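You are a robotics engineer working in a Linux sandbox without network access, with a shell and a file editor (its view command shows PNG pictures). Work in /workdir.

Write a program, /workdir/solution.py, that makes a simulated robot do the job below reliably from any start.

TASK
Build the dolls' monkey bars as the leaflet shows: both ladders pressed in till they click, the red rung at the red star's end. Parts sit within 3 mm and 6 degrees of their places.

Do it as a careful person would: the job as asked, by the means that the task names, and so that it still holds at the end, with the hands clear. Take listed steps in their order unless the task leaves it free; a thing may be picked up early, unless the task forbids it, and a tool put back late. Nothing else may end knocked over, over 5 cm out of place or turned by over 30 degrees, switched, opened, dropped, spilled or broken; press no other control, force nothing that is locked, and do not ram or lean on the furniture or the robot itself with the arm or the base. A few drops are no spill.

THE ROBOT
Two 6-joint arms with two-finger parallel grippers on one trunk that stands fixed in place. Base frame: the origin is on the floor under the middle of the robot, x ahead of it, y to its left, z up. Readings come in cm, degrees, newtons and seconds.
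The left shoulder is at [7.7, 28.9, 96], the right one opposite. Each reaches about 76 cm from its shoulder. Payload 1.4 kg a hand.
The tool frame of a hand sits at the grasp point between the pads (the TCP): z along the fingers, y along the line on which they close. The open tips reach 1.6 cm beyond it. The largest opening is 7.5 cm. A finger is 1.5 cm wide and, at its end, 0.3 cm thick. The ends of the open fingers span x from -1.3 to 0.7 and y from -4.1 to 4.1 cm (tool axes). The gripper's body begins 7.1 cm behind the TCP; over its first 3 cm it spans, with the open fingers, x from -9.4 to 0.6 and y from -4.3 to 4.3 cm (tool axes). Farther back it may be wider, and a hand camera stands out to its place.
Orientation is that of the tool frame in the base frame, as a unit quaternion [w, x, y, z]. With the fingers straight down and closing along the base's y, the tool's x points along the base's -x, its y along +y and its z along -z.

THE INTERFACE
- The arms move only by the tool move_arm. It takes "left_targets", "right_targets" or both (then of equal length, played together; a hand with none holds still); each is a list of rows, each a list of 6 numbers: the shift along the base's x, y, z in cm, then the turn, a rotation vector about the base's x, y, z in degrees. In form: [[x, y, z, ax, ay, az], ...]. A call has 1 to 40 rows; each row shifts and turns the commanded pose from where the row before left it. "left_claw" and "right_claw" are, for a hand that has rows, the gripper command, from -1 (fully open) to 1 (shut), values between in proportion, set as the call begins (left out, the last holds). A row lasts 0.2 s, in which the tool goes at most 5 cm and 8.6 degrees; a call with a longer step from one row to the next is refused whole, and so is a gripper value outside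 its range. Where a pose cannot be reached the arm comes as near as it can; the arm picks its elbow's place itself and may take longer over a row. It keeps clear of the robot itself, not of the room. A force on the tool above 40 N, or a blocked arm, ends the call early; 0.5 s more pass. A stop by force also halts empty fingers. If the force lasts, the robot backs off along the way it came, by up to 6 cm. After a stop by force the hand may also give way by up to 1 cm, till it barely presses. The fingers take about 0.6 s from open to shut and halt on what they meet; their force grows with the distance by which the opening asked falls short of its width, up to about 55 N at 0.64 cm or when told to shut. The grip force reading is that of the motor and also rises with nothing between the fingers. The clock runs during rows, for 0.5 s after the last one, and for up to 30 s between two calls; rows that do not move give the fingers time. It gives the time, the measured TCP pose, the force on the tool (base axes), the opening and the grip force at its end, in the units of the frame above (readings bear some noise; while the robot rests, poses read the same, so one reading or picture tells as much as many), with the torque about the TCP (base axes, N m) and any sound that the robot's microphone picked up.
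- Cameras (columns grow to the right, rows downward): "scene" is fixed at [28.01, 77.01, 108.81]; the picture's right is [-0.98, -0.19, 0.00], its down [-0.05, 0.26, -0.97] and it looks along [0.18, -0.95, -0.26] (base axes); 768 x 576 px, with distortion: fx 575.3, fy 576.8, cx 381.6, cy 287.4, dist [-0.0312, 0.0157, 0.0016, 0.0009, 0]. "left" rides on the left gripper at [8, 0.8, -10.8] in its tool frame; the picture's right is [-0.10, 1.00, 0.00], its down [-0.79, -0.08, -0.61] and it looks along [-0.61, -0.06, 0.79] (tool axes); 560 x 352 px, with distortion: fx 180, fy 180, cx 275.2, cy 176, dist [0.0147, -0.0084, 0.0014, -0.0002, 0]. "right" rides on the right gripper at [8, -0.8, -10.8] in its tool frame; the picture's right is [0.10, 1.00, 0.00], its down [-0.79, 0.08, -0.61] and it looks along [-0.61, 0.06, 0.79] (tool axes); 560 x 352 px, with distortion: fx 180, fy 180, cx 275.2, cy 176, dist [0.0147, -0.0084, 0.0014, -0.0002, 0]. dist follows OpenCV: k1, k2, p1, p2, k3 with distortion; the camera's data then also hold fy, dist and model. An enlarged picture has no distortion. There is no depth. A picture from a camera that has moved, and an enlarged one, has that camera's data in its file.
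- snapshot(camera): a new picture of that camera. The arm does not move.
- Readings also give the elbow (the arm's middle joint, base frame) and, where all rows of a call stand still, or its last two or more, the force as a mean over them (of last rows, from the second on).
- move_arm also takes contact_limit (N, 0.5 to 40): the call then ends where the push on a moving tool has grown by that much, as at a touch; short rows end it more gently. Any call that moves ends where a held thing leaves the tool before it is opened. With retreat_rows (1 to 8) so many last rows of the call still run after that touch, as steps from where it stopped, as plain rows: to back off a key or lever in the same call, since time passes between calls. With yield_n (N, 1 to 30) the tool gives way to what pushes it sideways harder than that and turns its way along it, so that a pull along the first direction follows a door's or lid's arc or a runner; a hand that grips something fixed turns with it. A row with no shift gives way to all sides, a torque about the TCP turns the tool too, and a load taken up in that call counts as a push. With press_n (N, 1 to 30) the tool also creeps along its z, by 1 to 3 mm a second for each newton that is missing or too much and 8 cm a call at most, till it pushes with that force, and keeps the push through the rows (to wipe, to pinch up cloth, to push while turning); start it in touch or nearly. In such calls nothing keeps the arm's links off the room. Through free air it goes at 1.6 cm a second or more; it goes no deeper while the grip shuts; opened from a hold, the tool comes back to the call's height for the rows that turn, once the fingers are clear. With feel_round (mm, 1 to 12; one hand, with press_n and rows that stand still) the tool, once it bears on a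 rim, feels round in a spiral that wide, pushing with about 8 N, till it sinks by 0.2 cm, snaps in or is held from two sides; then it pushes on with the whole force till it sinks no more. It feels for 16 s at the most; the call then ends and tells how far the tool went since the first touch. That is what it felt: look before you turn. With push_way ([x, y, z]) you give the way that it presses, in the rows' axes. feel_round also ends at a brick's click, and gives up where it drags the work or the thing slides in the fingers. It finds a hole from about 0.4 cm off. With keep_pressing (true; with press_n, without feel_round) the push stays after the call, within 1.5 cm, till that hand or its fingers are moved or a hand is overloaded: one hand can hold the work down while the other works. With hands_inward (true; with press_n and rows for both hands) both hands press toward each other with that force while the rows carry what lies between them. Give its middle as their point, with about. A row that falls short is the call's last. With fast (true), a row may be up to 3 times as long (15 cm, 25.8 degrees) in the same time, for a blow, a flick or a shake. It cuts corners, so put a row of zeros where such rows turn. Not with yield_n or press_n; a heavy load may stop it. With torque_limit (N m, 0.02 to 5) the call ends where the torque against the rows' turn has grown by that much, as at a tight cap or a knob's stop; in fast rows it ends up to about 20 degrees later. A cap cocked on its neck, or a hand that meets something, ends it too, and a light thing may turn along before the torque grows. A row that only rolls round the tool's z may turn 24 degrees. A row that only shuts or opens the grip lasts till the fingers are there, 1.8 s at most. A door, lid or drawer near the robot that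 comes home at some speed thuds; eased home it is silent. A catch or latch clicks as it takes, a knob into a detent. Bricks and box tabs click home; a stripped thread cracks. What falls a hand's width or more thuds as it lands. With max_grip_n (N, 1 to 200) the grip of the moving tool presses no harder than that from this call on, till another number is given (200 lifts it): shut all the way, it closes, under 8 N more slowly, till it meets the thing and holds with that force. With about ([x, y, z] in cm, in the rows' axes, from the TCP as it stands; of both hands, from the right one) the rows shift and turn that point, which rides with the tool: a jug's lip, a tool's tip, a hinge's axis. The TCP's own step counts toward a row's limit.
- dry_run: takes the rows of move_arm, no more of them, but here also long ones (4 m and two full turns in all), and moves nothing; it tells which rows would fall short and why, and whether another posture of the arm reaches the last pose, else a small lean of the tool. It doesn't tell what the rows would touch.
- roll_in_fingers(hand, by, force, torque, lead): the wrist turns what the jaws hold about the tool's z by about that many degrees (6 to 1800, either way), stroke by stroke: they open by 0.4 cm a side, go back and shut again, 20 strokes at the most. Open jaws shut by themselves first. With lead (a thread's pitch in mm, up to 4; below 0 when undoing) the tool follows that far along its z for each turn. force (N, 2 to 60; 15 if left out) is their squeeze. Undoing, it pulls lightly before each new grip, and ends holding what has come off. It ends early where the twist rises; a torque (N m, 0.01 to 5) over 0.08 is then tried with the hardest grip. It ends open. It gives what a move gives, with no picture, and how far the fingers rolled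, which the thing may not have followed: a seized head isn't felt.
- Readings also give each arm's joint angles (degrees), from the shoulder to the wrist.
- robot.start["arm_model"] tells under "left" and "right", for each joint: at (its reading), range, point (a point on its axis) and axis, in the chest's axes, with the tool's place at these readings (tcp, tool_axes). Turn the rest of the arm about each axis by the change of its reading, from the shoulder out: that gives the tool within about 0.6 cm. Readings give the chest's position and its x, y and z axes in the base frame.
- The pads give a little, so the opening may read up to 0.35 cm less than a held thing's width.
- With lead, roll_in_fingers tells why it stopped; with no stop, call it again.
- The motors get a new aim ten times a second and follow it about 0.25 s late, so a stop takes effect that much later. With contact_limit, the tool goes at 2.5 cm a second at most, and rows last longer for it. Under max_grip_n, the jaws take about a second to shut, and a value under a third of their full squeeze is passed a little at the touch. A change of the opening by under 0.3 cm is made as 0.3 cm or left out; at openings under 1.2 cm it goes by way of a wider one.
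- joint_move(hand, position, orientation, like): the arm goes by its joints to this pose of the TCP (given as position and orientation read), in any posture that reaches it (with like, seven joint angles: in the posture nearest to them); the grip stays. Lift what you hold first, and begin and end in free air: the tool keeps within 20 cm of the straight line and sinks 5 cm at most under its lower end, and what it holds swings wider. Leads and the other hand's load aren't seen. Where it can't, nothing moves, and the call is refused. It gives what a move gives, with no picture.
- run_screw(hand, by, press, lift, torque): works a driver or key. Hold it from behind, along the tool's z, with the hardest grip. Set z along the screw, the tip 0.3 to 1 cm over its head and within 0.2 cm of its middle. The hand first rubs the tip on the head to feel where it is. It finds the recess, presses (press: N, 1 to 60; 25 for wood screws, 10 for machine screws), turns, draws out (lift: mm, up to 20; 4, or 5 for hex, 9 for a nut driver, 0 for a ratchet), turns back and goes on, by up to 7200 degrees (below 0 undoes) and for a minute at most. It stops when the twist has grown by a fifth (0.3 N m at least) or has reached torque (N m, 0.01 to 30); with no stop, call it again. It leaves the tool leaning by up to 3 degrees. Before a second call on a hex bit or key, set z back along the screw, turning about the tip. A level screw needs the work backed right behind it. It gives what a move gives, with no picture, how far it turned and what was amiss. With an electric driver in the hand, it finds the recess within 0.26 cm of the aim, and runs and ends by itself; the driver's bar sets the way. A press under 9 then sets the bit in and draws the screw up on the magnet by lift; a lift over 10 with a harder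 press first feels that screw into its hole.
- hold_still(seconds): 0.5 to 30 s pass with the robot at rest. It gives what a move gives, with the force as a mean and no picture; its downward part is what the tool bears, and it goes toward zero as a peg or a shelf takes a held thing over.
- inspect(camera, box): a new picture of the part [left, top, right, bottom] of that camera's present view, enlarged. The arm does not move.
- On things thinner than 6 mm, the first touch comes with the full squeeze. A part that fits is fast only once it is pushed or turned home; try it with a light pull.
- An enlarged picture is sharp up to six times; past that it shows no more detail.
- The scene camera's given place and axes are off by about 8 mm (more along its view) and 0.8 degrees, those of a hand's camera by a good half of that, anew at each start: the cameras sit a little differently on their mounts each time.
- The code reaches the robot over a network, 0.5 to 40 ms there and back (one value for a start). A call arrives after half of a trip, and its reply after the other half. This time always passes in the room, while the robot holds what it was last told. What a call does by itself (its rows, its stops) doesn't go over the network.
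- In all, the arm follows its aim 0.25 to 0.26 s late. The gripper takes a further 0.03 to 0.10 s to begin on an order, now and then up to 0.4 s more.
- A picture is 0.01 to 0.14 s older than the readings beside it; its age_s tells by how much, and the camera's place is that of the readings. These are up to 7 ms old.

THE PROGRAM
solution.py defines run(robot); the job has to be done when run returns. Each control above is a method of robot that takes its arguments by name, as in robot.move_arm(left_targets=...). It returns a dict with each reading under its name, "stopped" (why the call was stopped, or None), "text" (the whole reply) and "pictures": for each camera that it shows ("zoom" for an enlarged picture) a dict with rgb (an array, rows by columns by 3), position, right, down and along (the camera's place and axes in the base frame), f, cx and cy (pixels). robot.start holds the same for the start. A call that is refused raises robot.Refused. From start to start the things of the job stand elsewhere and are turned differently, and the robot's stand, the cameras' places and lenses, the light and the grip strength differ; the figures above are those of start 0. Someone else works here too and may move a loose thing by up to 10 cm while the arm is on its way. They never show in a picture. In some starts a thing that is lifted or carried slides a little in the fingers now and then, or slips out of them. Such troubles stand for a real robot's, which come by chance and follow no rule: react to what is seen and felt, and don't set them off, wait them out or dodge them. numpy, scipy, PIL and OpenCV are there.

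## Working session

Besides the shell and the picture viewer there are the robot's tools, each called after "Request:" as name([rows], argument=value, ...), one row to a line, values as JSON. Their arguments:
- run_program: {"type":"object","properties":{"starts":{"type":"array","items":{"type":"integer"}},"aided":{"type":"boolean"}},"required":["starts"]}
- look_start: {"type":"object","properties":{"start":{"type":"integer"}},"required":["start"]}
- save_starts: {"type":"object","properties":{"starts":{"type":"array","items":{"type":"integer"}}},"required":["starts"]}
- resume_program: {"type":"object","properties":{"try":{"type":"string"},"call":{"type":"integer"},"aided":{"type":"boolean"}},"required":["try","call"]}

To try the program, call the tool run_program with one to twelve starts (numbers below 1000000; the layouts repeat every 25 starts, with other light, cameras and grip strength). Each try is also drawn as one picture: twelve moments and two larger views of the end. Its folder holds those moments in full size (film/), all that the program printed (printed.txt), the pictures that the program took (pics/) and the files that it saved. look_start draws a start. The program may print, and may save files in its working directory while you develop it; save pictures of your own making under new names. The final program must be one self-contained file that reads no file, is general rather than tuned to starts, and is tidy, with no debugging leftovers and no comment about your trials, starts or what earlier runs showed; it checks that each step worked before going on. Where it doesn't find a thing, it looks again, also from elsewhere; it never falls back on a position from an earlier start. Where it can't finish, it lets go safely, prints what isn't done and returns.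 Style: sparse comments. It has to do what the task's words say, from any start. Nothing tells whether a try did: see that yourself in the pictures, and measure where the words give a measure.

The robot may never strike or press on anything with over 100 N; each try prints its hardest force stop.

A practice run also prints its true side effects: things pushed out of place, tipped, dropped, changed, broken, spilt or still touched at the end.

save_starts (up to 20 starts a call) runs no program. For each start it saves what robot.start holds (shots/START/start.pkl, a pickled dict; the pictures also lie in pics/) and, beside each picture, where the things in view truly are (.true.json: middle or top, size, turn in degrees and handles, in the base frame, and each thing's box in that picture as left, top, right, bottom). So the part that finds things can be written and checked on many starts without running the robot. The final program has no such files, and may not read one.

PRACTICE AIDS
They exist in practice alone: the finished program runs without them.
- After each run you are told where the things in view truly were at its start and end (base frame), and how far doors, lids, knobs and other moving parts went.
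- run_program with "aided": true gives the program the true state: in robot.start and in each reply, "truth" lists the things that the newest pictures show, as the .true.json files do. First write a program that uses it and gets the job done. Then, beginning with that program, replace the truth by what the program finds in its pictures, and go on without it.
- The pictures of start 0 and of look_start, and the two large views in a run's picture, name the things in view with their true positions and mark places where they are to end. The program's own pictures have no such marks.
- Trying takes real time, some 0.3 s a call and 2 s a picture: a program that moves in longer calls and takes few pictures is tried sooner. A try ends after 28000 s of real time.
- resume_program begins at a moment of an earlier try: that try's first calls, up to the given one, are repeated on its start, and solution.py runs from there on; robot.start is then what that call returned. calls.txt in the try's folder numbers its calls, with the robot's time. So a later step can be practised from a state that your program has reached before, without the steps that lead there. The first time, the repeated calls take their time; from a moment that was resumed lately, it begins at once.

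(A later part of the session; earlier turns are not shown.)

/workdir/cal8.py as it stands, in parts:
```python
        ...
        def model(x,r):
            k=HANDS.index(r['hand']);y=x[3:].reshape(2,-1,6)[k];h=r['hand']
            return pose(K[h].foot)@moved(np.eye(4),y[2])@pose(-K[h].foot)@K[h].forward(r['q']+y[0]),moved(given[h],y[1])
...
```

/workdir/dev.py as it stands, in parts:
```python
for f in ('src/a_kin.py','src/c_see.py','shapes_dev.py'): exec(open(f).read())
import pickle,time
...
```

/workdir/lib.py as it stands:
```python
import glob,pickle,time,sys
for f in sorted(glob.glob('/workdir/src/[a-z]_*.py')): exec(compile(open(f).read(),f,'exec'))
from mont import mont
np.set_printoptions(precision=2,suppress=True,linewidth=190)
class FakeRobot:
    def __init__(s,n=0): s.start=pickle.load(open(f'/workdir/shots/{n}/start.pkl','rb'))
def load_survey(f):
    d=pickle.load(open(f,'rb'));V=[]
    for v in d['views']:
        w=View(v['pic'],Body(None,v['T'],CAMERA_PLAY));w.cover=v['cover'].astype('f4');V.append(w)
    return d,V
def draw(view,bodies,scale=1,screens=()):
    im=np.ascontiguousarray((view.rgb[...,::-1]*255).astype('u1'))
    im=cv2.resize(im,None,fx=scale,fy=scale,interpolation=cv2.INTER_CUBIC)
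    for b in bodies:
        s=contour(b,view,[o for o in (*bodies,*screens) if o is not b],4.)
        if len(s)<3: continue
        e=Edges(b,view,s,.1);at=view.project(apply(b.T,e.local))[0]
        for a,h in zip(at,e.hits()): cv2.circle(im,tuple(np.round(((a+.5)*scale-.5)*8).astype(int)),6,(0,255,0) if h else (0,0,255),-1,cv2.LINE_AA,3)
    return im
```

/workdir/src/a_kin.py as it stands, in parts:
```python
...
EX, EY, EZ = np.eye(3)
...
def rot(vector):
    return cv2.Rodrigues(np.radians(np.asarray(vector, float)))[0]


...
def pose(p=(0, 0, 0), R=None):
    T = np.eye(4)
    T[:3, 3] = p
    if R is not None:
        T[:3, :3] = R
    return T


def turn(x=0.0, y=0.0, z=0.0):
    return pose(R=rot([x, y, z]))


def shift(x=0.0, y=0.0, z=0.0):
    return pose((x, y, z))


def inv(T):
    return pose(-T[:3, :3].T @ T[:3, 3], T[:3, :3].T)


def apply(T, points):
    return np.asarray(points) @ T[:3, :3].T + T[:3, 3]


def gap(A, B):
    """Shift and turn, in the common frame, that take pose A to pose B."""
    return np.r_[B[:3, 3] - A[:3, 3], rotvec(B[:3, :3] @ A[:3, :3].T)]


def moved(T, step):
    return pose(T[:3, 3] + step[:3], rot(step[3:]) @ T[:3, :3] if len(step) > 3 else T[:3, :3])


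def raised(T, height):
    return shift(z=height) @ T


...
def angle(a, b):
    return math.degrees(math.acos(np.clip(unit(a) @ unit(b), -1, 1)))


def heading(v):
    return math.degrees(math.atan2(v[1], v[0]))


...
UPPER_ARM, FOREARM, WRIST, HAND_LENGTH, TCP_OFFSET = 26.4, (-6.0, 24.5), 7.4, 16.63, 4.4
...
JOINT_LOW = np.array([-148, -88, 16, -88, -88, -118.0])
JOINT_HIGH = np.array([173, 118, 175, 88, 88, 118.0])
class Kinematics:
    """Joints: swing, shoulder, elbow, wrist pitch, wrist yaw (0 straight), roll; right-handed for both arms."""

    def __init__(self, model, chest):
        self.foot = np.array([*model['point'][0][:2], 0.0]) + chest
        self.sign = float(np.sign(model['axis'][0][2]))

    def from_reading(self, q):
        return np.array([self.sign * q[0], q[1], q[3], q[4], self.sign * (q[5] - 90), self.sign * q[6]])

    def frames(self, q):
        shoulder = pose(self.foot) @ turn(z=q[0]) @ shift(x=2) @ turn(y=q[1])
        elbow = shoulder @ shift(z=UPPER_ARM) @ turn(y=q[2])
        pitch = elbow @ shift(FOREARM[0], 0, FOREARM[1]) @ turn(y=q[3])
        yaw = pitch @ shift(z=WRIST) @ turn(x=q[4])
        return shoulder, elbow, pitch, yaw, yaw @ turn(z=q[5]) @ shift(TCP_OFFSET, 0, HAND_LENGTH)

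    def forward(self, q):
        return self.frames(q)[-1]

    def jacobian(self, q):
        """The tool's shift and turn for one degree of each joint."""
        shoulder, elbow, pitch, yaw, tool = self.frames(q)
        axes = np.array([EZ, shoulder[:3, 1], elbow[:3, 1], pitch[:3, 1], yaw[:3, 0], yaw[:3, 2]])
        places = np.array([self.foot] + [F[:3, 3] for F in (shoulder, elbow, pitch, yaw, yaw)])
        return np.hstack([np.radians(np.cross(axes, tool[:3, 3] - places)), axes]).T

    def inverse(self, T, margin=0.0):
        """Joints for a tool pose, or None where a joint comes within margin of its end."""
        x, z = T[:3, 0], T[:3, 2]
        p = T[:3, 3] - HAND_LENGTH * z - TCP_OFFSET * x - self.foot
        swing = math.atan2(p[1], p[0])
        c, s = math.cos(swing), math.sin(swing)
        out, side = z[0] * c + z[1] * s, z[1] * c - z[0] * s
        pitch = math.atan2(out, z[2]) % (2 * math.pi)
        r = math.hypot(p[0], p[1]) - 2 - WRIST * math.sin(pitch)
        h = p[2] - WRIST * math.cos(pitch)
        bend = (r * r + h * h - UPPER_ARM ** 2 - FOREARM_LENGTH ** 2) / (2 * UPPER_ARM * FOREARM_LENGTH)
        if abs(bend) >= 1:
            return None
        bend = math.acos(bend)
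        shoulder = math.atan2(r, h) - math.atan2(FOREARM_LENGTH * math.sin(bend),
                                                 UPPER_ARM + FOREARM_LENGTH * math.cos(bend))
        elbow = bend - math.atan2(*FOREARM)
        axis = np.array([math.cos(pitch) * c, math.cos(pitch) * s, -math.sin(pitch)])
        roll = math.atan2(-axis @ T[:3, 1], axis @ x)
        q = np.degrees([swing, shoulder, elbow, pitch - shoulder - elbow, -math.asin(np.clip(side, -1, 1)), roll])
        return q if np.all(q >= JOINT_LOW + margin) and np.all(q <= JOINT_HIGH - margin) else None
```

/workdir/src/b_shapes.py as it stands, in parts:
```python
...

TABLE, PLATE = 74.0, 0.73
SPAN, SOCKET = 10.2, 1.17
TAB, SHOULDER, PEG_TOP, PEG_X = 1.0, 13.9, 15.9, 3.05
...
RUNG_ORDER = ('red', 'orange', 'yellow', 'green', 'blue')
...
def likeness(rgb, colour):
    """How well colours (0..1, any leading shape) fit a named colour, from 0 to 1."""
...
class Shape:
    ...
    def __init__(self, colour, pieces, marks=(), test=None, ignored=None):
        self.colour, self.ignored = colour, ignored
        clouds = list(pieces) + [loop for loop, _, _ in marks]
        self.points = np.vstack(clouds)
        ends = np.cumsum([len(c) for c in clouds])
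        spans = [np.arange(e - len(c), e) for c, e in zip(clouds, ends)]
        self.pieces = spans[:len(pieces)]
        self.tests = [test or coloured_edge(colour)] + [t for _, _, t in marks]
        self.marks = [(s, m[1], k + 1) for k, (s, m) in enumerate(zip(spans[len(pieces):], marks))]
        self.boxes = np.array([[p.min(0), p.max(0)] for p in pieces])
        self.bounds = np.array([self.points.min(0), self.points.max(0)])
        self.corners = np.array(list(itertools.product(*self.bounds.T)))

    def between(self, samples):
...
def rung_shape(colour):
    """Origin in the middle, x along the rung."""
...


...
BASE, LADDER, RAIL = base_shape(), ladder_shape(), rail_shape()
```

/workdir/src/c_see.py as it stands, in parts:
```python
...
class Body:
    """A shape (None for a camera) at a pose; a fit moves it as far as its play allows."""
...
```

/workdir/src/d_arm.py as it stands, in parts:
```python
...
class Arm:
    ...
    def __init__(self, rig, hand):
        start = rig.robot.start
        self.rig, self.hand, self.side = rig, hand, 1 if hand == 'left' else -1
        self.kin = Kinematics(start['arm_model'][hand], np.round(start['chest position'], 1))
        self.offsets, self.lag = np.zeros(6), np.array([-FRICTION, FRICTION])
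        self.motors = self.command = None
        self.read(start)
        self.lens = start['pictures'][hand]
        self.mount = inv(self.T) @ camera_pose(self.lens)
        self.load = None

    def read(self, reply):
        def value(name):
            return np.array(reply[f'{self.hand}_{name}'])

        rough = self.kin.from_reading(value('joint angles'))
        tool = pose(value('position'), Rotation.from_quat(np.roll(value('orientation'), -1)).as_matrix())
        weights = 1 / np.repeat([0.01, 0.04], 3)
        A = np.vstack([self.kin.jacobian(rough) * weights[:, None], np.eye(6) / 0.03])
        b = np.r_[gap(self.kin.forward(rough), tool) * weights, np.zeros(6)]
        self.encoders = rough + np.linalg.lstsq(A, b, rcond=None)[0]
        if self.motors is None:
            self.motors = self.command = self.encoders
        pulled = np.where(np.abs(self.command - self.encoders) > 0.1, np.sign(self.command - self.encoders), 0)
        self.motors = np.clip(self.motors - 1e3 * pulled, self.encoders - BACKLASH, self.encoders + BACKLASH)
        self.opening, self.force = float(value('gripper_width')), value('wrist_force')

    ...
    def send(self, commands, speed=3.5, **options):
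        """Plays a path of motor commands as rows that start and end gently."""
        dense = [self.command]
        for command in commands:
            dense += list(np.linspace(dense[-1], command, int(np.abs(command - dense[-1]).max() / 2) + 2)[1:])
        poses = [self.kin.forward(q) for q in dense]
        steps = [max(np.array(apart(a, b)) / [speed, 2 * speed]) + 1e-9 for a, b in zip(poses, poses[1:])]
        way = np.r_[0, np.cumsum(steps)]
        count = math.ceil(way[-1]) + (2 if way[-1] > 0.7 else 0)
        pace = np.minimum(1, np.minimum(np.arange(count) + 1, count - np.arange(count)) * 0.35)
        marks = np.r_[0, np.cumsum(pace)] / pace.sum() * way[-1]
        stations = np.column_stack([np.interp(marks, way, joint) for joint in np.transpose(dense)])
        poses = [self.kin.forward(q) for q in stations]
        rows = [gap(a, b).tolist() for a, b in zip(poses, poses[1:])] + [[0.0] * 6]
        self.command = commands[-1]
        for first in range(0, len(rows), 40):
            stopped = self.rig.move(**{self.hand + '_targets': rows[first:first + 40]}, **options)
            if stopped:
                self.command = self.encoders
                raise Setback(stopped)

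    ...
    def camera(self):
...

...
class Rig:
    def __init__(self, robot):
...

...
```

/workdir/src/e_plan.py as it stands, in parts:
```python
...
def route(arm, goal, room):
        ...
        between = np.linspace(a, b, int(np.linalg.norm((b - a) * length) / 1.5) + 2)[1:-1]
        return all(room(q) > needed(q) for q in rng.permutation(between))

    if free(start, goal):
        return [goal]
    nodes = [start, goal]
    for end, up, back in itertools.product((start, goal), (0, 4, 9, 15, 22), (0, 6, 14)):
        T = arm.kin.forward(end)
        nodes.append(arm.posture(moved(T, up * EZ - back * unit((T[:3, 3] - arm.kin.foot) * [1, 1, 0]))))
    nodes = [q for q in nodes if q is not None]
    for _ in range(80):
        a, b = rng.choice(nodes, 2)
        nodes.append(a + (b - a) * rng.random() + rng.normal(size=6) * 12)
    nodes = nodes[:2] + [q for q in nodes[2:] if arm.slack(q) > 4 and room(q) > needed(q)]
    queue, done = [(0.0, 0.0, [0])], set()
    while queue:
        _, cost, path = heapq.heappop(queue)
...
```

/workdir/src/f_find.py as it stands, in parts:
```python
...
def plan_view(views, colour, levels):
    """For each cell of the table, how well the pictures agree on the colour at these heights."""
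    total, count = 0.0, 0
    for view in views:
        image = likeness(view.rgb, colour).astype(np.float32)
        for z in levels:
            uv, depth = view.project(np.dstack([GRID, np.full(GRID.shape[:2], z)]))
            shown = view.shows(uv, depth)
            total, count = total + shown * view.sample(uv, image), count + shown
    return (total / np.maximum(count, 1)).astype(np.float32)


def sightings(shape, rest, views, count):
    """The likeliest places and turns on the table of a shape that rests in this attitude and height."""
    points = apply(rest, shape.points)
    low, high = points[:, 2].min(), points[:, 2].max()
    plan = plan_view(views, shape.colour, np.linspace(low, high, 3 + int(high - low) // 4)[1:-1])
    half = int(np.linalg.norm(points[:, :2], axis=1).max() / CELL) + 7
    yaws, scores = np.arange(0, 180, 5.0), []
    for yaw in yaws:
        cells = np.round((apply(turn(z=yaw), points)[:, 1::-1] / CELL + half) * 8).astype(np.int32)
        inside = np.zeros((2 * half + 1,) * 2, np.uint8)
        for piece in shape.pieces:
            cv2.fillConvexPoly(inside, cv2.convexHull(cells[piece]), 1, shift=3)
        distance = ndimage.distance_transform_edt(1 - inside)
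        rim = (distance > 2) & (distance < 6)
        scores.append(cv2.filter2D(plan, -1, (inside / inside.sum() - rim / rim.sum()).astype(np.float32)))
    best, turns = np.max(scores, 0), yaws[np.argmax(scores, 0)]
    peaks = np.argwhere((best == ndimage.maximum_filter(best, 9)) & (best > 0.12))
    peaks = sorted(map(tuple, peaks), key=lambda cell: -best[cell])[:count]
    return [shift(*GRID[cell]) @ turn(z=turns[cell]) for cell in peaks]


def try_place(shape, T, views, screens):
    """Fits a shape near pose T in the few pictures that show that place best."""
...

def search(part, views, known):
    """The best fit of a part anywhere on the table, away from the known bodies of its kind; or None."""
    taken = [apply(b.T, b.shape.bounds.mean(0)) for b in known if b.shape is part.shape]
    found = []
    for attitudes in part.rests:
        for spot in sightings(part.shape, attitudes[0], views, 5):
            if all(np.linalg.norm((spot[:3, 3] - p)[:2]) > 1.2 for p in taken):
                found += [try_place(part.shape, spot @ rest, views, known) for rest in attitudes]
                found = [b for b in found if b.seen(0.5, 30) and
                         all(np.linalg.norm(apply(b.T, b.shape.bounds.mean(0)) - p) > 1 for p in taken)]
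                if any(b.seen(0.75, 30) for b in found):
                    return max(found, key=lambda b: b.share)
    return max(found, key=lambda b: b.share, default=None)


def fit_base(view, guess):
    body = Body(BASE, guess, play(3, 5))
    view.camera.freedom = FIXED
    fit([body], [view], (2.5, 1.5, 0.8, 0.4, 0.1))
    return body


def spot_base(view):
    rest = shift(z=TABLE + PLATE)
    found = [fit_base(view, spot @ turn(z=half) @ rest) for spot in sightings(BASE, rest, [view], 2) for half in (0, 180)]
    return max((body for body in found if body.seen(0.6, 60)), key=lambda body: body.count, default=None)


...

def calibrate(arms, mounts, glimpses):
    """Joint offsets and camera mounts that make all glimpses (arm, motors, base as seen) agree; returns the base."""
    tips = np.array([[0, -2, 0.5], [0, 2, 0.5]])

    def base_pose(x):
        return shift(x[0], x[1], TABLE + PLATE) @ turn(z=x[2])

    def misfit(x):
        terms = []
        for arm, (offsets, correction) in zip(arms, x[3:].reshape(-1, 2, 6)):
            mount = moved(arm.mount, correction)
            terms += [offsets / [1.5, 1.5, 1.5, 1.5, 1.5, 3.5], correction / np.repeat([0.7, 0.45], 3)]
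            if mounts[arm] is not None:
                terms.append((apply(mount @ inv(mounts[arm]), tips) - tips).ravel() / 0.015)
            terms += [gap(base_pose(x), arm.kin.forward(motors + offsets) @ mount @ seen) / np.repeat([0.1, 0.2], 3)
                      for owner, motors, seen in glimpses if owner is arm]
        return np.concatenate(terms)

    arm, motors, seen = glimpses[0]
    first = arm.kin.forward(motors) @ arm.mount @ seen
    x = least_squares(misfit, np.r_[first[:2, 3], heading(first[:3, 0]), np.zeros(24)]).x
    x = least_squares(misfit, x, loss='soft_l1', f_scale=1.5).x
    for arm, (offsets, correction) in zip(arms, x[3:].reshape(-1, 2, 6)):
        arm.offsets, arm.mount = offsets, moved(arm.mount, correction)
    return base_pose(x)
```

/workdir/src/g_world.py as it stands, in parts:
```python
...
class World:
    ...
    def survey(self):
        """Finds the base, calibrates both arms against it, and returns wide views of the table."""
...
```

```bash
cd /workdir && python3 - <<'EOF'
import re
s=open('src/a_kin.py').read()
a=s.index('    def __init__(self, model');b=s.index('    def frames')
s=s[:a]+'''    def __init__(self, root):
        self.root, self.back = root, inv(root)

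'''+s[b:]
s=s.replace("shoulder = pose(self.foot) @","shoulder = self.root @")
s=s.replace("axes = np.array([EZ, shoulder","axes = np.array([self.root[:3, 2], shoulder")
s=s.replace("places = np.array([self.foot] + [F[:3, 3] for F in (shoulder, elbow, pitch, yaw, yaw)])","places = np.array([F[:3, 3] for F in (self.root, shoulder, elbow, pitch, yaw, yaw)])")
s=s.replace('''    def inverse(self, T, margin=0.0):
        """Joints for a tool pose, or None where a joint comes within margin of its end."""
''','''    def inverse(self, T):
        """Joints for a tool pose, whatever their ranges, or None where the arm is too short."""
        T = self.back @ T
''')
s=s.replace(" - TCP_OFFSET * x - self.foot"," - TCP_OFFSET * x")
s=s.replace('''        q = np.degrees([swing, shoulder, elbow, pitch - shoulder - elbow, -math.asin(np.clip(side, -1, 1)), roll])
        return q if np.all(q >= JOINT_LOW + margin) and np.all(q <= JOINT_HIGH - margin) else None
''','''        return np.degrees([swing, shoulder, elbow, pitch - shoulder - elbow, -math.asin(min(max(side, -1), 1)), roll])
''')
open('src/a_kin.py','w').write(s)

s=open('src/d_arm.py').read()
s=s.replace('''        self.kin = Kinematics(start['arm_model'][hand], np.round(start['chest position'], 1))
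''','''        model = start['arm_model'][hand]
        foot = np.round(start['chest position'], 1) + [*model['point'][0][:2], 0]
        self.kin = self.drive = Kinematics(pose(foot))
        self.sense = np.sign(model['axis'][0][2])
''')
s=s.replace('''        rough = self.kin.from_reading(value('joint angles'))
''','''        rough = (value('joint angles')[[0, 1, 3, 4, 5, 6]] - [0, 0, 0, 0, 90, 0]) * self.sense ** np.array([1, 0, 0, 0, 1, 1])
''')
s=s.replace("self.kin.jacobian(rough)","self.drive.jacobian(rough)").replace("gap(self.kin.forward(rough), tool)","gap(self.drive.forward(rough), tool)")
s=s.replace("poses = [self.kin.forward(q) for q in dense]","poses = [self.drive.forward(q) for q in dense]").replace("poses = [self.kin.forward(q) for q in stations]","poses = [self.drive.forward(q) for q in stations]")
open('src/d_arm.py','w').write(s)

s=open('src/e_plan.py').read()
s=s.replace("T[:3, 3] - arm.kin.foot","T[:3, 3] - arm.kin.root[:3, 3]")
open('src/e_plan.py','w').write(s)

s=open('src/b_shapes.py').read()
s=s.replace("TABLE, PLATE = 74.0, 0.73\n","TABLE, BASE_TOP, PLATE = 74.0, 75.1, 0.73\n")
open('src/b_shapes.py','w').write(s)

s=open('src/f_find.py').read()
s=s.replace("TABLE + PLATE","BASE_TOP")
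s=s.replace("        image = likeness(view.rgb, colour).astype(np.float32)\n","        image = view.rgb.min(-1) if colour == 'white' else likeness(view.rgb, colour).astype(np.float32)\n")
s=s.replace('''        rim = (distance > 2) & (distance < 6)
        scores.append(cv2.filter2D(plan, -1, (inside / inside.sum() - rim / rim.sum()).astype(np.float32)))
''','''        across = np.tensordot(rot([0, 0, yaw])[:2, 1], np.indices(inside.shape) - half, 1)
        rims = [(distance > 2) & (distance < 6) & (across * side > 0) for side in (-1, 1)]
        scores.append(np.min([cv2.filter2D(plan, -1, np.float32(inside / inside.sum() - rim / rim.sum()))
                              for rim in rims], 0))
''').replace("(best > 0.12)","(best > 0.06)")
a=s.index('def calibrate');
s=s[:a]+'''def calibrate(arms, mounts, glimpses):
    """Sets the arms' joint offsets, camera mounts and feet so that all glimpses of the base agree; returns its pose."""
    tips = np.array([[0, -2, 0.5], [0, 2, 0.5]])
    usual = np.r_[1.5, 1.5, 1.5, 1.5, 2.5, 3.5, np.repeat([0.7, 0.45, 0.4, 0.6], 3)]

    def unpack(x):
        return shift(x[0], x[1], BASE_TOP) @ turn(z=x[2]), [
            (arm, offsets, moved(arm.mount, on_hand), Kinematics(moved(arm.drive.root, on_stand)))
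            for arm, (offsets, on_hand, on_stand) in zip(arms, x[3:].reshape(2, 3, 6))]

    def misfit(x):
        (base, models), terms = unpack(x), [x[3:] / np.tile(usual, 2)]
        for arm, offsets, mount, kin in models:
            if mounts[arm] is not None:
                terms.append((apply(mount @ inv(mounts[arm]), tips) - tips).ravel() / 0.015)
            terms += [gap(base, kin.forward(motors + offsets) @ mount @ seen) / np.repeat([0.07, 0.12], 3)
                      for owner, motors, seen in glimpses if owner is arm]
        return np.concatenate(terms)

    arm, motors, seen = glimpses[0]
    first = arm.kin.forward(motors) @ arm.mount @ seen
    x = least_squares(misfit, np.r_[first[:2, 3], heading(first[:3, 0]), np.zeros(36)], ftol=1e-4).x
    base, models = unpack(least_squares(misfit, x, loss='soft_l1', f_scale=2, ftol=1e-4).x)
    for arm, offsets, mount, kin in models:
        arm.offsets, arm.mount, arm.kin = offsets, mount, kin
    return base
'''
a=s.index('def search');b=s.index('def fit_base')
s=s[:a]+'''def search(shape, rests, views, known):
    """The best fit of a shape anywhere on the table, apart from the known bodies; or None."""
    taken = [apply(body.T, shape.middle) for body in known if body.shape is shape]

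    def fresh(T):
        return all(np.linalg.norm(apply(T, shape.middle) - p) > 1.3 for p in taken)

    found = []
    for attitudes in rests:
        for spot in sightings(shape, attitudes[0], views, 5):
            if fresh(spot @ attitudes[0]):
                tried = [try_place(shape, spot @ rest, views, known) for rest in attitudes]
                tried[0].share += 0.04
                found += [body for body in tried if body.seen(0.55, 30) and fresh(body.T)]
            if any(body.share > 0.8 for body in found):
                return max(found, key=lambda body: body.share)
    return max(found, key=lambda body: body.share, default=None)


'''+s[b:]
open('src/f_find.py','w').write(s)
s=open('src/b_shapes.py').read()
s=s.replace("        self.corners = np.array(list(itertools.product(*self.bounds.T)))\n","        self.middle, self.corners = self.bounds.mean(0), np.array(list(itertools.product(*self.bounds.T)))\n")
open('src/b_shapes.py','w').write(s)
EOF
cat > t.py <<'EOF'
exec(open('lib.py').read())
flat=shift(z=74.6)@turn(x=90)@shift(z=-8)
parts=[(LADDER,[[shift(z=74.7)],[flat,turn(z=180)@flat]])]*2+[(RAIL,[[shift(z=74.9)@turn(x=a) for a in(0,180,90,-90)]])]*2+[(rung_shape(c),[[shift(z=75.6)],[shift(z=74.6)]]) for c in RUNG_ORDER]
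for f in sorted(glob.glob('runs/014_*/survey.pkl')):
    d,V=load_survey(f);known=[Body(BASE,raised(d['base'],.37))];t=time.time();out=[]
    for v in V: v.camera.T=v.camera.anchor=raised(v.camera.T,.37)
    for p in parts:
        b=search(*p,V,known)
        if b is None: out.append(p[0].colour+' NONE');continue
        known.append(b);c=apply(b.T,b.shape.middle);out.append(f"{p[0].colour[:3]} {c[0]:.0f},{c[1]:.0f},{c[2]:.1f} {heading(b.T[:3,0]):.0f} t{angle(b.T[:3,2],EZ):.0f} s{b.share:.2f}")
    print(f[5:17],round(time.time()-t),'|'.join(out))
EOF
python3 t.py
```

```text
014_start12/ 10 pur 58,27,82.4 140 t0 s0.77|pur 54,22,82.1 117 t0 s0.57|whi 38,16,75.0 49 t1 s0.92|whi 40,-19,74.9 103 t2 s0.98|red 53,-39,75.6 172 t0 s0.78|ora 54,-26,75.6 172 t0 s0.78|yel 52,-43,75.6 172 t0 s0.80|gre 54,-30,75.7 172 t1 s0.75|blu 53,-34,75.7 172 t1 s0.67
014_start16/ 8 pur 51,19,82.5 151 t0 s0.87|pur 54,25,82.4 150 t0 s0.90|whi 45,4,74.9 26 t1 s0.95|whi 69,-8,75.0 88 t91 s0.85|red 52,-25,75.0 4 t1 s0.78|ora 51,-11,75.2 3 t0 s0.76|yel 52,-29,75.4 2 t1 s0.73|gre 51,-16,75.1 3 t0 s0.80|blu 52,-20,75.5 3 t0 s0.84
014_start19/ 6 pur 57,5,82.3 0 t1 s0.94|pur 57,12,82.4 -180 t0 s0.95|whi 37,2,74.9 77 t1 s0.98|whi 16,48,74.8 89 t1 s0.69|red 55,-43,75.6 1 t0 s0.91|ora 54,-30,75.5 2 t0 s0.93|yel 55,-48,75.6 2 t0 s0.81|gre 54,-35,75.6 2 t0 s0.85|blu 54,-39,75.6 2 t0 s0.88
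014_start2/s 8 pur 51,29,82.4 -4 t0 s0.86|pur 50,22,82.4 175 t0 s0.94|whi 48,6,74.9 71 t0 s1.01|whi 67,8,74.9 90 t1 s0.99|red 53,-31,75.5 29 t0 s0.76|ora 47,-19,75.5 29 t0 s0.81|yel 56,-35,74.7 29 t0 s0.65|gre 49,-23,75.1 29 t0 s0.73|blu 51,-27,74.9 30 t0 s0.76
014_start21/ 8 pur 72,12,82.4 5 t1 s0.94|pur 71,19,82.4 5 t1 s1.00|whi 39,-9,74.8 17 t0 s0.98|whi 38,-20,74.8 13 t91 s0.89|red 52,-42,75.6 176 t0 s0.78|ora 53,-29,75.6 176 t0 s0.83|yel 53,-48,74.9 177 t1 s0.82|gre 53,-34,75.6 176 t0 s0.84|blu 53,-38,75.6 176 t0 s0.79
014_start22/ 8 pur 50,18,82.5 167 t0 s0.94|pur 51,25,82.5 167 t0 s0.92|whi 41,10,74.8 9 t8 s0.93|whi 64,6,74.8 97 t0 s0.94|red 57,-36,75.6 19 t0 s0.81|ora 53,-24,75.6 19 t0 s0.89|yel 59,-41,74.9 20 t1 s0.77|gre 54,-28,75.6 19 t0 s0.73|blu 56,-33,75.1 18 t0 s0.78
014_start3/s 6 pur 58,23,82.4 30 t0 s0.98|pur 55,29,82.4 30 t0 s0.99|whi 37,21,74.9 9 t1 s0.97|whi 64,-9,74.8 90 t0 s0.95|red 47,-35,75.5 167 t0 s0.86|ora 50,-22,75.5 167 t0 s0.93|yel 46,-39,75.6 166 t0 s0.83|gre 49,-26,75.5 167 t0 s0.95|blu 48,-31,75.5 167 t1 s0.87
014_start6/s 6 pur 46,27,82.5 12 t0 s0.96|pur 48,20,82.5 12 t0 s0.95|whi 28,10,75.0 86 t1 s0.97|whi 67,28,74.7 65 t179 s0.86|red 43,-23,75.5 5 t0 s0.88|ora 42,-9,75.4 5 t1 s0.91|yel 43,-27,75.5 5 t0 s0.82|gre 42,-14,75.5 5 t0 s0.87|blu 43,-18,75.4 5 t0 s0.84
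```

```bash
cd /workdir && ls && wc -l src/*.py && cat src/a_kin.py src/b_shapes.py
```

```text
an2.py
cal1.py
cal2.py
cal3.py
cal4.py
cal5.py
cal6.py
cal7.py
cal8.py
cal_base.pkl
dev.py
exp
geo0.py
lib.py
mont.py
old_c_see.py
pics
rect.py
runs
shapes_dev.py
shots
show.py
solution.py
src
start0
t.py
v
  150 src/a_kin.py
  166 src/b_shapes.py
  192 src/c_see.py
  218 src/d_arm.py
   75 src/e_plan.py
  135 src/f_find.py
   85 src/g_world.py
 1021 total
"""Builds the dolls' monkey bars: two ladders, two rails and five rungs."""
import functools
import heapq
import itertools
import math

import cv2
import numpy as np
from scipy import ndimage
from scipy.optimize import least_squares
from scipy.spatial.transform import Rotation

EX, EY, EZ = np.eye(3)
HANDS = ('left', 'right')


# ---------------------------------------------------------------- geometry (cm, degrees)

def unit(v):
    return v / (np.linalg.norm(v, axis=-1, keepdims=True) + 1e-12)


def rot(vector):
    return cv2.Rodrigues(np.radians(np.asarray(vector, float)))[0]


def rotvec(R):
    axis = np.array([R[2, 1] - R[1, 2], R[0, 2] - R[2, 0], R[1, 0] - R[0, 1]]) / 2
    sine, cosine = np.linalg.norm(axis), (np.trace(R[:3, :3]) - 1) / 2
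    if cosine < -0.99:
        return Rotation.from_matrix(R[:3, :3]).as_rotvec(degrees=True)
    return axis * math.degrees(math.atan2(sine, cosine)) / max(sine, 1e-12)


def pose(p=(0, 0, 0), R=None):
    T = np.eye(4)
    T[:3, 3] = p
    if R is not None:
        T[:3, :3] = R
    return T


def turn(x=0.0, y=0.0, z=0.0):
    return pose(R=rot([x, y, z]))


def shift(x=0.0, y=0.0, z=0.0):
    return pose((x, y, z))


def inv(T):
    return pose(-T[:3, :3].T @ T[:3, 3], T[:3, :3].T)


def apply(T, points):
    return np.asarray(points) @ T[:3, :3].T + T[:3, 3]


def gap(A, B):
    """Shift and turn, in the common frame, that take pose A to pose B."""
    return np.r_[B[:3, 3] - A[:3, 3], rotvec(B[:3, :3] @ A[:3, :3].T)]


def moved(T, step):
    return pose(T[:3, 3] + step[:3], rot(step[3:]) @ T[:3, :3] if len(step) > 3 else T[:3, :3])


def raised(T, height):
    return shift(z=height) @ T


def lever(arm):
    """Maps a body's shift and turn to the shift of a point that lies this far from its origin."""
    return np.hstack([np.eye(3), np.radians(np.cross(np.eye(3), arm)).T])


def apart(A, B):
    d = gap(A, B)
    return np.linalg.norm(d[:3]), np.linalg.norm(d[3:])


def angle(a, b):
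    return math.degrees(math.acos(np.clip(unit(a) @ unit(b), -1, 1)))


def heading(v):
    return math.degrees(math.atan2(v[1], v[0]))


def ramp(x, low, high):
    return np.clip((x - low) / (high - low), 0, 1)


def reaching(p, bearing=0.0, lean=0.0):
    """Tool pose with the fingers leaning from straight down toward a bearing."""
    return pose(p, rot([0, 0, bearing]) @ rot([0, 180 - lean, 0]))


# ---------------------------------------------------------------- the arms

UPPER_ARM, FOREARM, WRIST, HAND_LENGTH, TCP_OFFSET = 26.4, (-6.0, 24.5), 7.4, 16.63, 4.4
FOREARM_LENGTH = math.hypot(*FOREARM)
JOINT_LOW = np.array([-148, -88, 16, -88, -88, -118.0])
JOINT_HIGH = np.array([173, 118, 175, 88, 88, 118.0])


class Kinematics:
    """Joints: swing, shoulder, elbow, wrist pitch, wrist yaw (0 straight), roll; right-handed for both arms."""

    def __init__(self, root):
        self.root, self.back = root, inv(root)

    def frames(self, q):
        shoulder = self.root @ turn(z=q[0]) @ shift(x=2) @ turn(y=q[1])
        elbow = shoulder @ shift(z=UPPER_ARM) @ turn(y=q[2])
        pitch = elbow @ shift(FOREARM[0], 0, FOREARM[1]) @ turn(y=q[3])
        yaw = pitch @ shift(z=WRIST) @ turn(x=q[4])
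        return shoulder, elbow, pitch, yaw, yaw @ turn(z=q[5]) @ shift(TCP_OFFSET, 0, HAND_LENGTH)

    def forward(self, q):
        return self.frames(q)[-1]

    def jacobian(self, q):
        """The tool's shift and turn for one degree of each joint."""
        shoulder, elbow, pitch, yaw, tool = self.frames(q)
        axes = np.array([self.root[:3, 2], shoulder[:3, 1], elbow[:3, 1], pitch[:3, 1], yaw[:3, 0], yaw[:3, 2]])
        places = np.array([F[:3, 3] for F in (self.root, shoulder, elbow, pitch, yaw, yaw)])
        return np.hstack([np.radians(np.cross(axes, tool[:3, 3] - places)), axes]).T

    def inverse(self, T):
        """Joints for a tool pose, whatever their ranges, or None where the arm is too short."""
        T = self.back @ T
        x, z = T[:3, 0], T[:3, 2]
        p = T[:3, 3] - HAND_LENGTH * z - TCP_OFFSET * x
        swing = math.atan2(p[1], p[0])
        c, s = math.cos(swing), math.sin(swing)
        out, side = z[0] * c + z[1] * s, z[1] * c - z[0] * s
        pitch = math.atan2(out, z[2]) % (2 * math.pi)
        r = math.hypot(p[0], p[1]) - 2 - WRIST * math.sin(pitch)
        h = p[2] - WRIST * math.cos(pitch)
        bend = (r * r + h * h - UPPER_ARM ** 2 - FOREARM_LENGTH ** 2) / (2 * UPPER_ARM * FOREARM_LENGTH)
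        if abs(bend) >= 1:
            return None
        bend = math.acos(bend)
        shoulder = math.atan2(r, h) - math.atan2(FOREARM_LENGTH * math.sin(bend),
                                                 UPPER_ARM + FOREARM_LENGTH * math.cos(bend))
        elbow = bend - math.atan2(*FOREARM)
        axis = np.array([math.cos(pitch) * c, math.cos(pitch) * s, -math.sin(pitch)])
        roll = math.atan2(-axis @ T[:3, 1], axis @ x)
        return np.degrees([swing, shoulder, elbow, pitch - shoulder - elbow, -math.asin(min(max(side, -1), 1)), roll])


# ---------------------------------------------------------------- the kit

TABLE, BASE_TOP, PLATE = 74.0, 75.1, 0.73
SPAN, SOCKET = 10.2, 1.17
TAB, SHOULDER, PEG_TOP, PEG_X = 1.0, 13.9, 15.9, 3.05
BARS = (1.6, 4.65, 7.5, 10.3, 13.3)
RAIL_HALF, NOTCH_FLOOR, NOTCH_PITCH, NECK = 0.9, -0.1, 3.4, 0.35
RUNG_ORDER = ('red', 'orange', 'yellow', 'green', 'blue')

HUES = {'purple': (290, 30, 0.22), 'tan': (38, 20, 0.2), 'red': (358, 13, 0.45), 'orange': (25, 10, 0.5),
        'yellow': (46, 10, 0.55), 'green': (100, 32, 0.4), 'blue': (219, 18, 0.55)}


def likeness(rgb, colour):
    """How well colours (0..1, any leading shape) fit a named colour, from 0 to 1."""
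    flat = np.ascontiguousarray(rgb, np.float32).reshape(-1, 1, 3)
    hue, sat, val = cv2.cvtColor(flat, cv2.COLOR_RGB2HSV).reshape(-1, 3).T
    if colour == 'white':
        cool = (flat[:, 0, 2] - flat[:, 0, 0]) / (val + 0.02)
        score = ramp(sat, 0.34, 0.24) * ramp(cool, 0.2, 0.1) * ramp(val, 0.2, 0.33)
    elif colour == 'dark':
        score = ramp(sat, 0.45, 0.3) * ramp(val, 0.5, 0.35)
    else:
        centre, width, least = HUES[colour]
        off = np.abs((hue - centre + 180) % 360 - 180)
        score = ramp(off, width * 1.3, width * 0.8) * ramp(sat, least * 0.75, least * 1.15) * ramp(val, 0.06, 0.14)
    return score.reshape(np.shape(rgb)[:-1])


def coloured_edge(colour):
    return lambda inner, outer: likeness(inner, colour) * (1 - 0.85 * likeness(outer, colour))


def white_edge(inner, outer):
    return likeness(inner, 'white') * (0.35 + 0.65 * ramp(inner.sum(-1) - outer.sum(-1), -0.05, 0.1))


def dark_edge(inner, outer):
    return likeness(inner, 'dark') * ramp(outer.sum(-1) - inner.sum(-1), 0.05, 0.3)


def pale_spot(inner, outer):
    return likeness(outer, 'tan') * ramp(inner[..., 2] - outer[..., 2], 0.02, 0.08)


def red_spot(inner, outer):
    return likeness(outer, 'tan') * ramp(outer[..., 1] - inner[..., 1], 0.05, 0.15)


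def hollow(inner, outer):
    return ramp((outer.sum(-1) - inner.sum(-1)) / (outer.sum(-1) + 0.1), 0.08, 0.25)


class Shape:
    """A union of convex pieces, with painted or cut loops on its faces and a test for each kind of edge."""

    def __init__(self, colour, pieces, marks=(), test=None, ignored=None):
        self.colour, self.ignored = colour, ignored
        clouds = list(pieces) + [loop for loop, _, _ in marks]
        self.points = np.vstack(clouds)
        ends = np.cumsum([len(c) for c in clouds])
        spans = [np.arange(e - len(c), e) for c, e in zip(clouds, ends)]
        self.pieces = spans[:len(pieces)]
        self.tests = [test or coloured_edge(colour)] + [t for _, _, t in marks]
        self.marks = [(s, m[1], k + 1) for k, (s, m) in enumerate(zip(spans[len(pieces):], marks))]
        self.boxes = np.array([[p.min(0), p.max(0)] for p in pieces])
        self.bounds = np.array([self.points.min(0), self.points.max(0)])
        self.middle, self.corners = self.bounds.mean(0), np.array(list(itertools.product(*self.bounds.T)))

    def between(self, samples):
        t = samples[:, 2:3]
        return self.points[samples[:, 0].astype(int)] * (1 - t) + self.points[samples[:, 1].astype(int)] * t


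OCTANT = unit(np.array([v for v in itertools.product((0, 0.5, 1), repeat=3) if max(v) == 1]))


def block(x, y, z, radius):
    """Surface points of a box with rounded edges."""
    ends = np.sort(np.array([x, y, z], float))
    return np.vstack([ends[[0, 1, 2], k] + (2 * np.array(k) - 1) * radius * (OCTANT - 1)
                      for k in itertools.product((0, 1), repeat=3)])


def circle(radius, z=0.0, x=0.0, y=0.0, squash=1.0):
    a = np.linspace(0, 2 * np.pi, 32, endpoint=False)
    return np.column_stack([x + radius * squash * np.cos(a), y + radius * np.sin(a), np.full(len(a), z)])


def lathe(profile, x=0.0, y=0.0):
    return np.vstack([circle(radius, z, x, y) for z, radius in profile])


def base_shape():
    """Origin in the middle of the plate's top, the star toward +y."""
    rim = [(-PLATE, 2.11), (0.06 - PLATE, 2.25), (0.2 - PLATE, 2.31), (-0.2, 2.31), (-0.06, 2.25), (0, 2.11)]
    plate = np.vstack([lathe(rim, x, y) for x in (-3.48, 3.48) for y in (-11.69, 11.69)])
    sockets = [block((-2.82, 2.82), (y - 1, y + 1), (-0.2, SOCKET), 0.12) for y in (-SPAN, SPAN)]
    dots = [(circle(0.79, 0, -0.8 * (-1) ** k, 2.2 * k - 7.01, 0.573), EZ, pale_spot) for k in range(6)]
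    a = np.radians(np.add.outer(np.arange(5) * 72, [-4.8, 0, 4.8, 36]).ravel())
    r = np.tile([2.07, 2.13, 2.07, 1.213], 5)
    star = np.column_stack([r * np.cos(a) - 2.99, r * np.sin(a) + 6.22, 0 * a])
    mouth = np.array([[-1, -1, 0], [1, -1, 0], [1, 1, 0], [-1, 1, 0]]) * [2.434, 0.638, 0]
    mouths = [(mouth + [0, y, SOCKET - 0.03], EZ, hollow) for y in (-SPAN, SPAN)]
    return Shape('tan', [plate] + sockets, dots + [(star, EZ, red_spot)] + mouths)


def ladder_shape():
    """Origin under the tab, x across the ladder."""
    thick, wide, inner, sill, pitch, window = (-0.6, 0.6), 3.67, 2.39, 2.18, 2.834, 2.1
    stiles = [block((s * inner, s * wide), thick, (TAB, SHOULDER), 0.19) for s in (-1, 1)]
    lows = [TAB] + [sill + k * pitch + window for k in range(4)]
    highs = [sill + k * pitch for k in range(4)] + [SHOULDER]
    bars = [block((-wide, wide), thick, z, 0.19) for z in zip(lows, highs)]
    pegs = [lathe([(SHOULDER - 0.3, 0.425), (PEG_TOP - 0.17, 0.425), (PEG_TOP, 0.33)], x) for x in (-PEG_X, PEG_X)]
    tab = np.vstack([block((-2.3, 2.3), (-0.45, 0.45), (0.2, TAB + 0.3), 0.05),
                     block((-2.2, 2.2), (-0.35, 0.35), (0, 0.3), 0.05)])

    def window_corners(p):
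        x, z = np.abs(p[:, 0]), (p[:, 2] - sill) % pitch
        return ((x > inner - 0.55) & (x < inner + 0.2) & (p[:, 2] > sill - 0.2) & (p[:, 2] < SHOULDER - 0.6)
                & ((z < 0.55) | (z > window - 0.55)))

    return Shape('purple', stiles + bars + pegs + [tab], ignored=window_corners)


def rail_shape():
    """Origin in the middle, x along the rail, the notches toward +z."""
    thick, half = (-0.6, 0.6), RAIL_HALF
    pieces = [block((-SPAN, SPAN), thick, (-half, NOTCH_FLOOR), 0.08)]
    for k in range(-3, 3):
        a, b = k * NOTCH_PITCH + 0.385 * (k > -3), (k + 1) * NOTCH_PITCH - 0.385 * (k < 2)
        pieces.append(np.vstack([block((a, b), thick, (-half, half - 0.22), 0.08),
                                 block((a + 0.12, b - 0.12), thick, (0, half), 0.08)]))
    pieces += [lathe([(-half, 0.86), (0.04 - half, 0.9), (half - 0.04, 0.9), (half, 0.86)], x) for x in (-SPAN, SPAN)]
    holes = [(circle(0.49, up * half, x), up * EZ, hollow) for x in (-SPAN, SPAN) for up in (-1, 1)]
    return Shape('white', pieces, holes, white_edge)


def rung_shape(colour):
    """Origin in the middle, x along the rung."""
    pieces = [lathe([(-2.25, NECK), (-2, 0.61), (2, 0.61), (2.25, NECK)]), lathe([(-4, NECK), (4, NECK)])]
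    pieces += [lathe([(s * 3.74, NECK), (s * 4, 0.61), (s * 4.29, 0.61), (s * 4.5, 0.39)]) for s in (-1, 1)]
    return Shape(colour, [p[:, [2, 0, 1]] for p in pieces])


# A finger's sections along the tool's z: z, front and back edge in x, inner and outer face beyond the opening.
FINGER = np.array([[1.6, 0.55, -0.55, 0.04, 0.26], [1.5, 0.65, -0.65, 0.01, 0.3], [-1.04, 0.65, -2.78, 0.08, 0.72],
                   [-3.5, 0.65, -4.65, 0.17, 1.69], [-7, 0.65, -9.4, 0.17, 2.5]])


def finger_pieces(opening, sections):
    def corners(side, rows):
        return np.array([[x, side * (opening / 2 + y), z] for z, front, back, inner, outer in rows for x, y in
                         ((front, inner + 0.08), (front - 0.1, inner), (front, outer), (back, inner), (back, outer))])

    return [corners(side, FINGER[a:b]) for side in (-1, 1) for a, b in sections]


def fingertip_shape(opening):
    return Shape('dark', finger_pieces(opening, ((0, 3), (2, 4))), test=dark_edge, ignored=lambda p: p[:, 2] < -3.3)


BASE, LADDER, RAIL = base_shape(), ladder_shape(), rail_shape()
```

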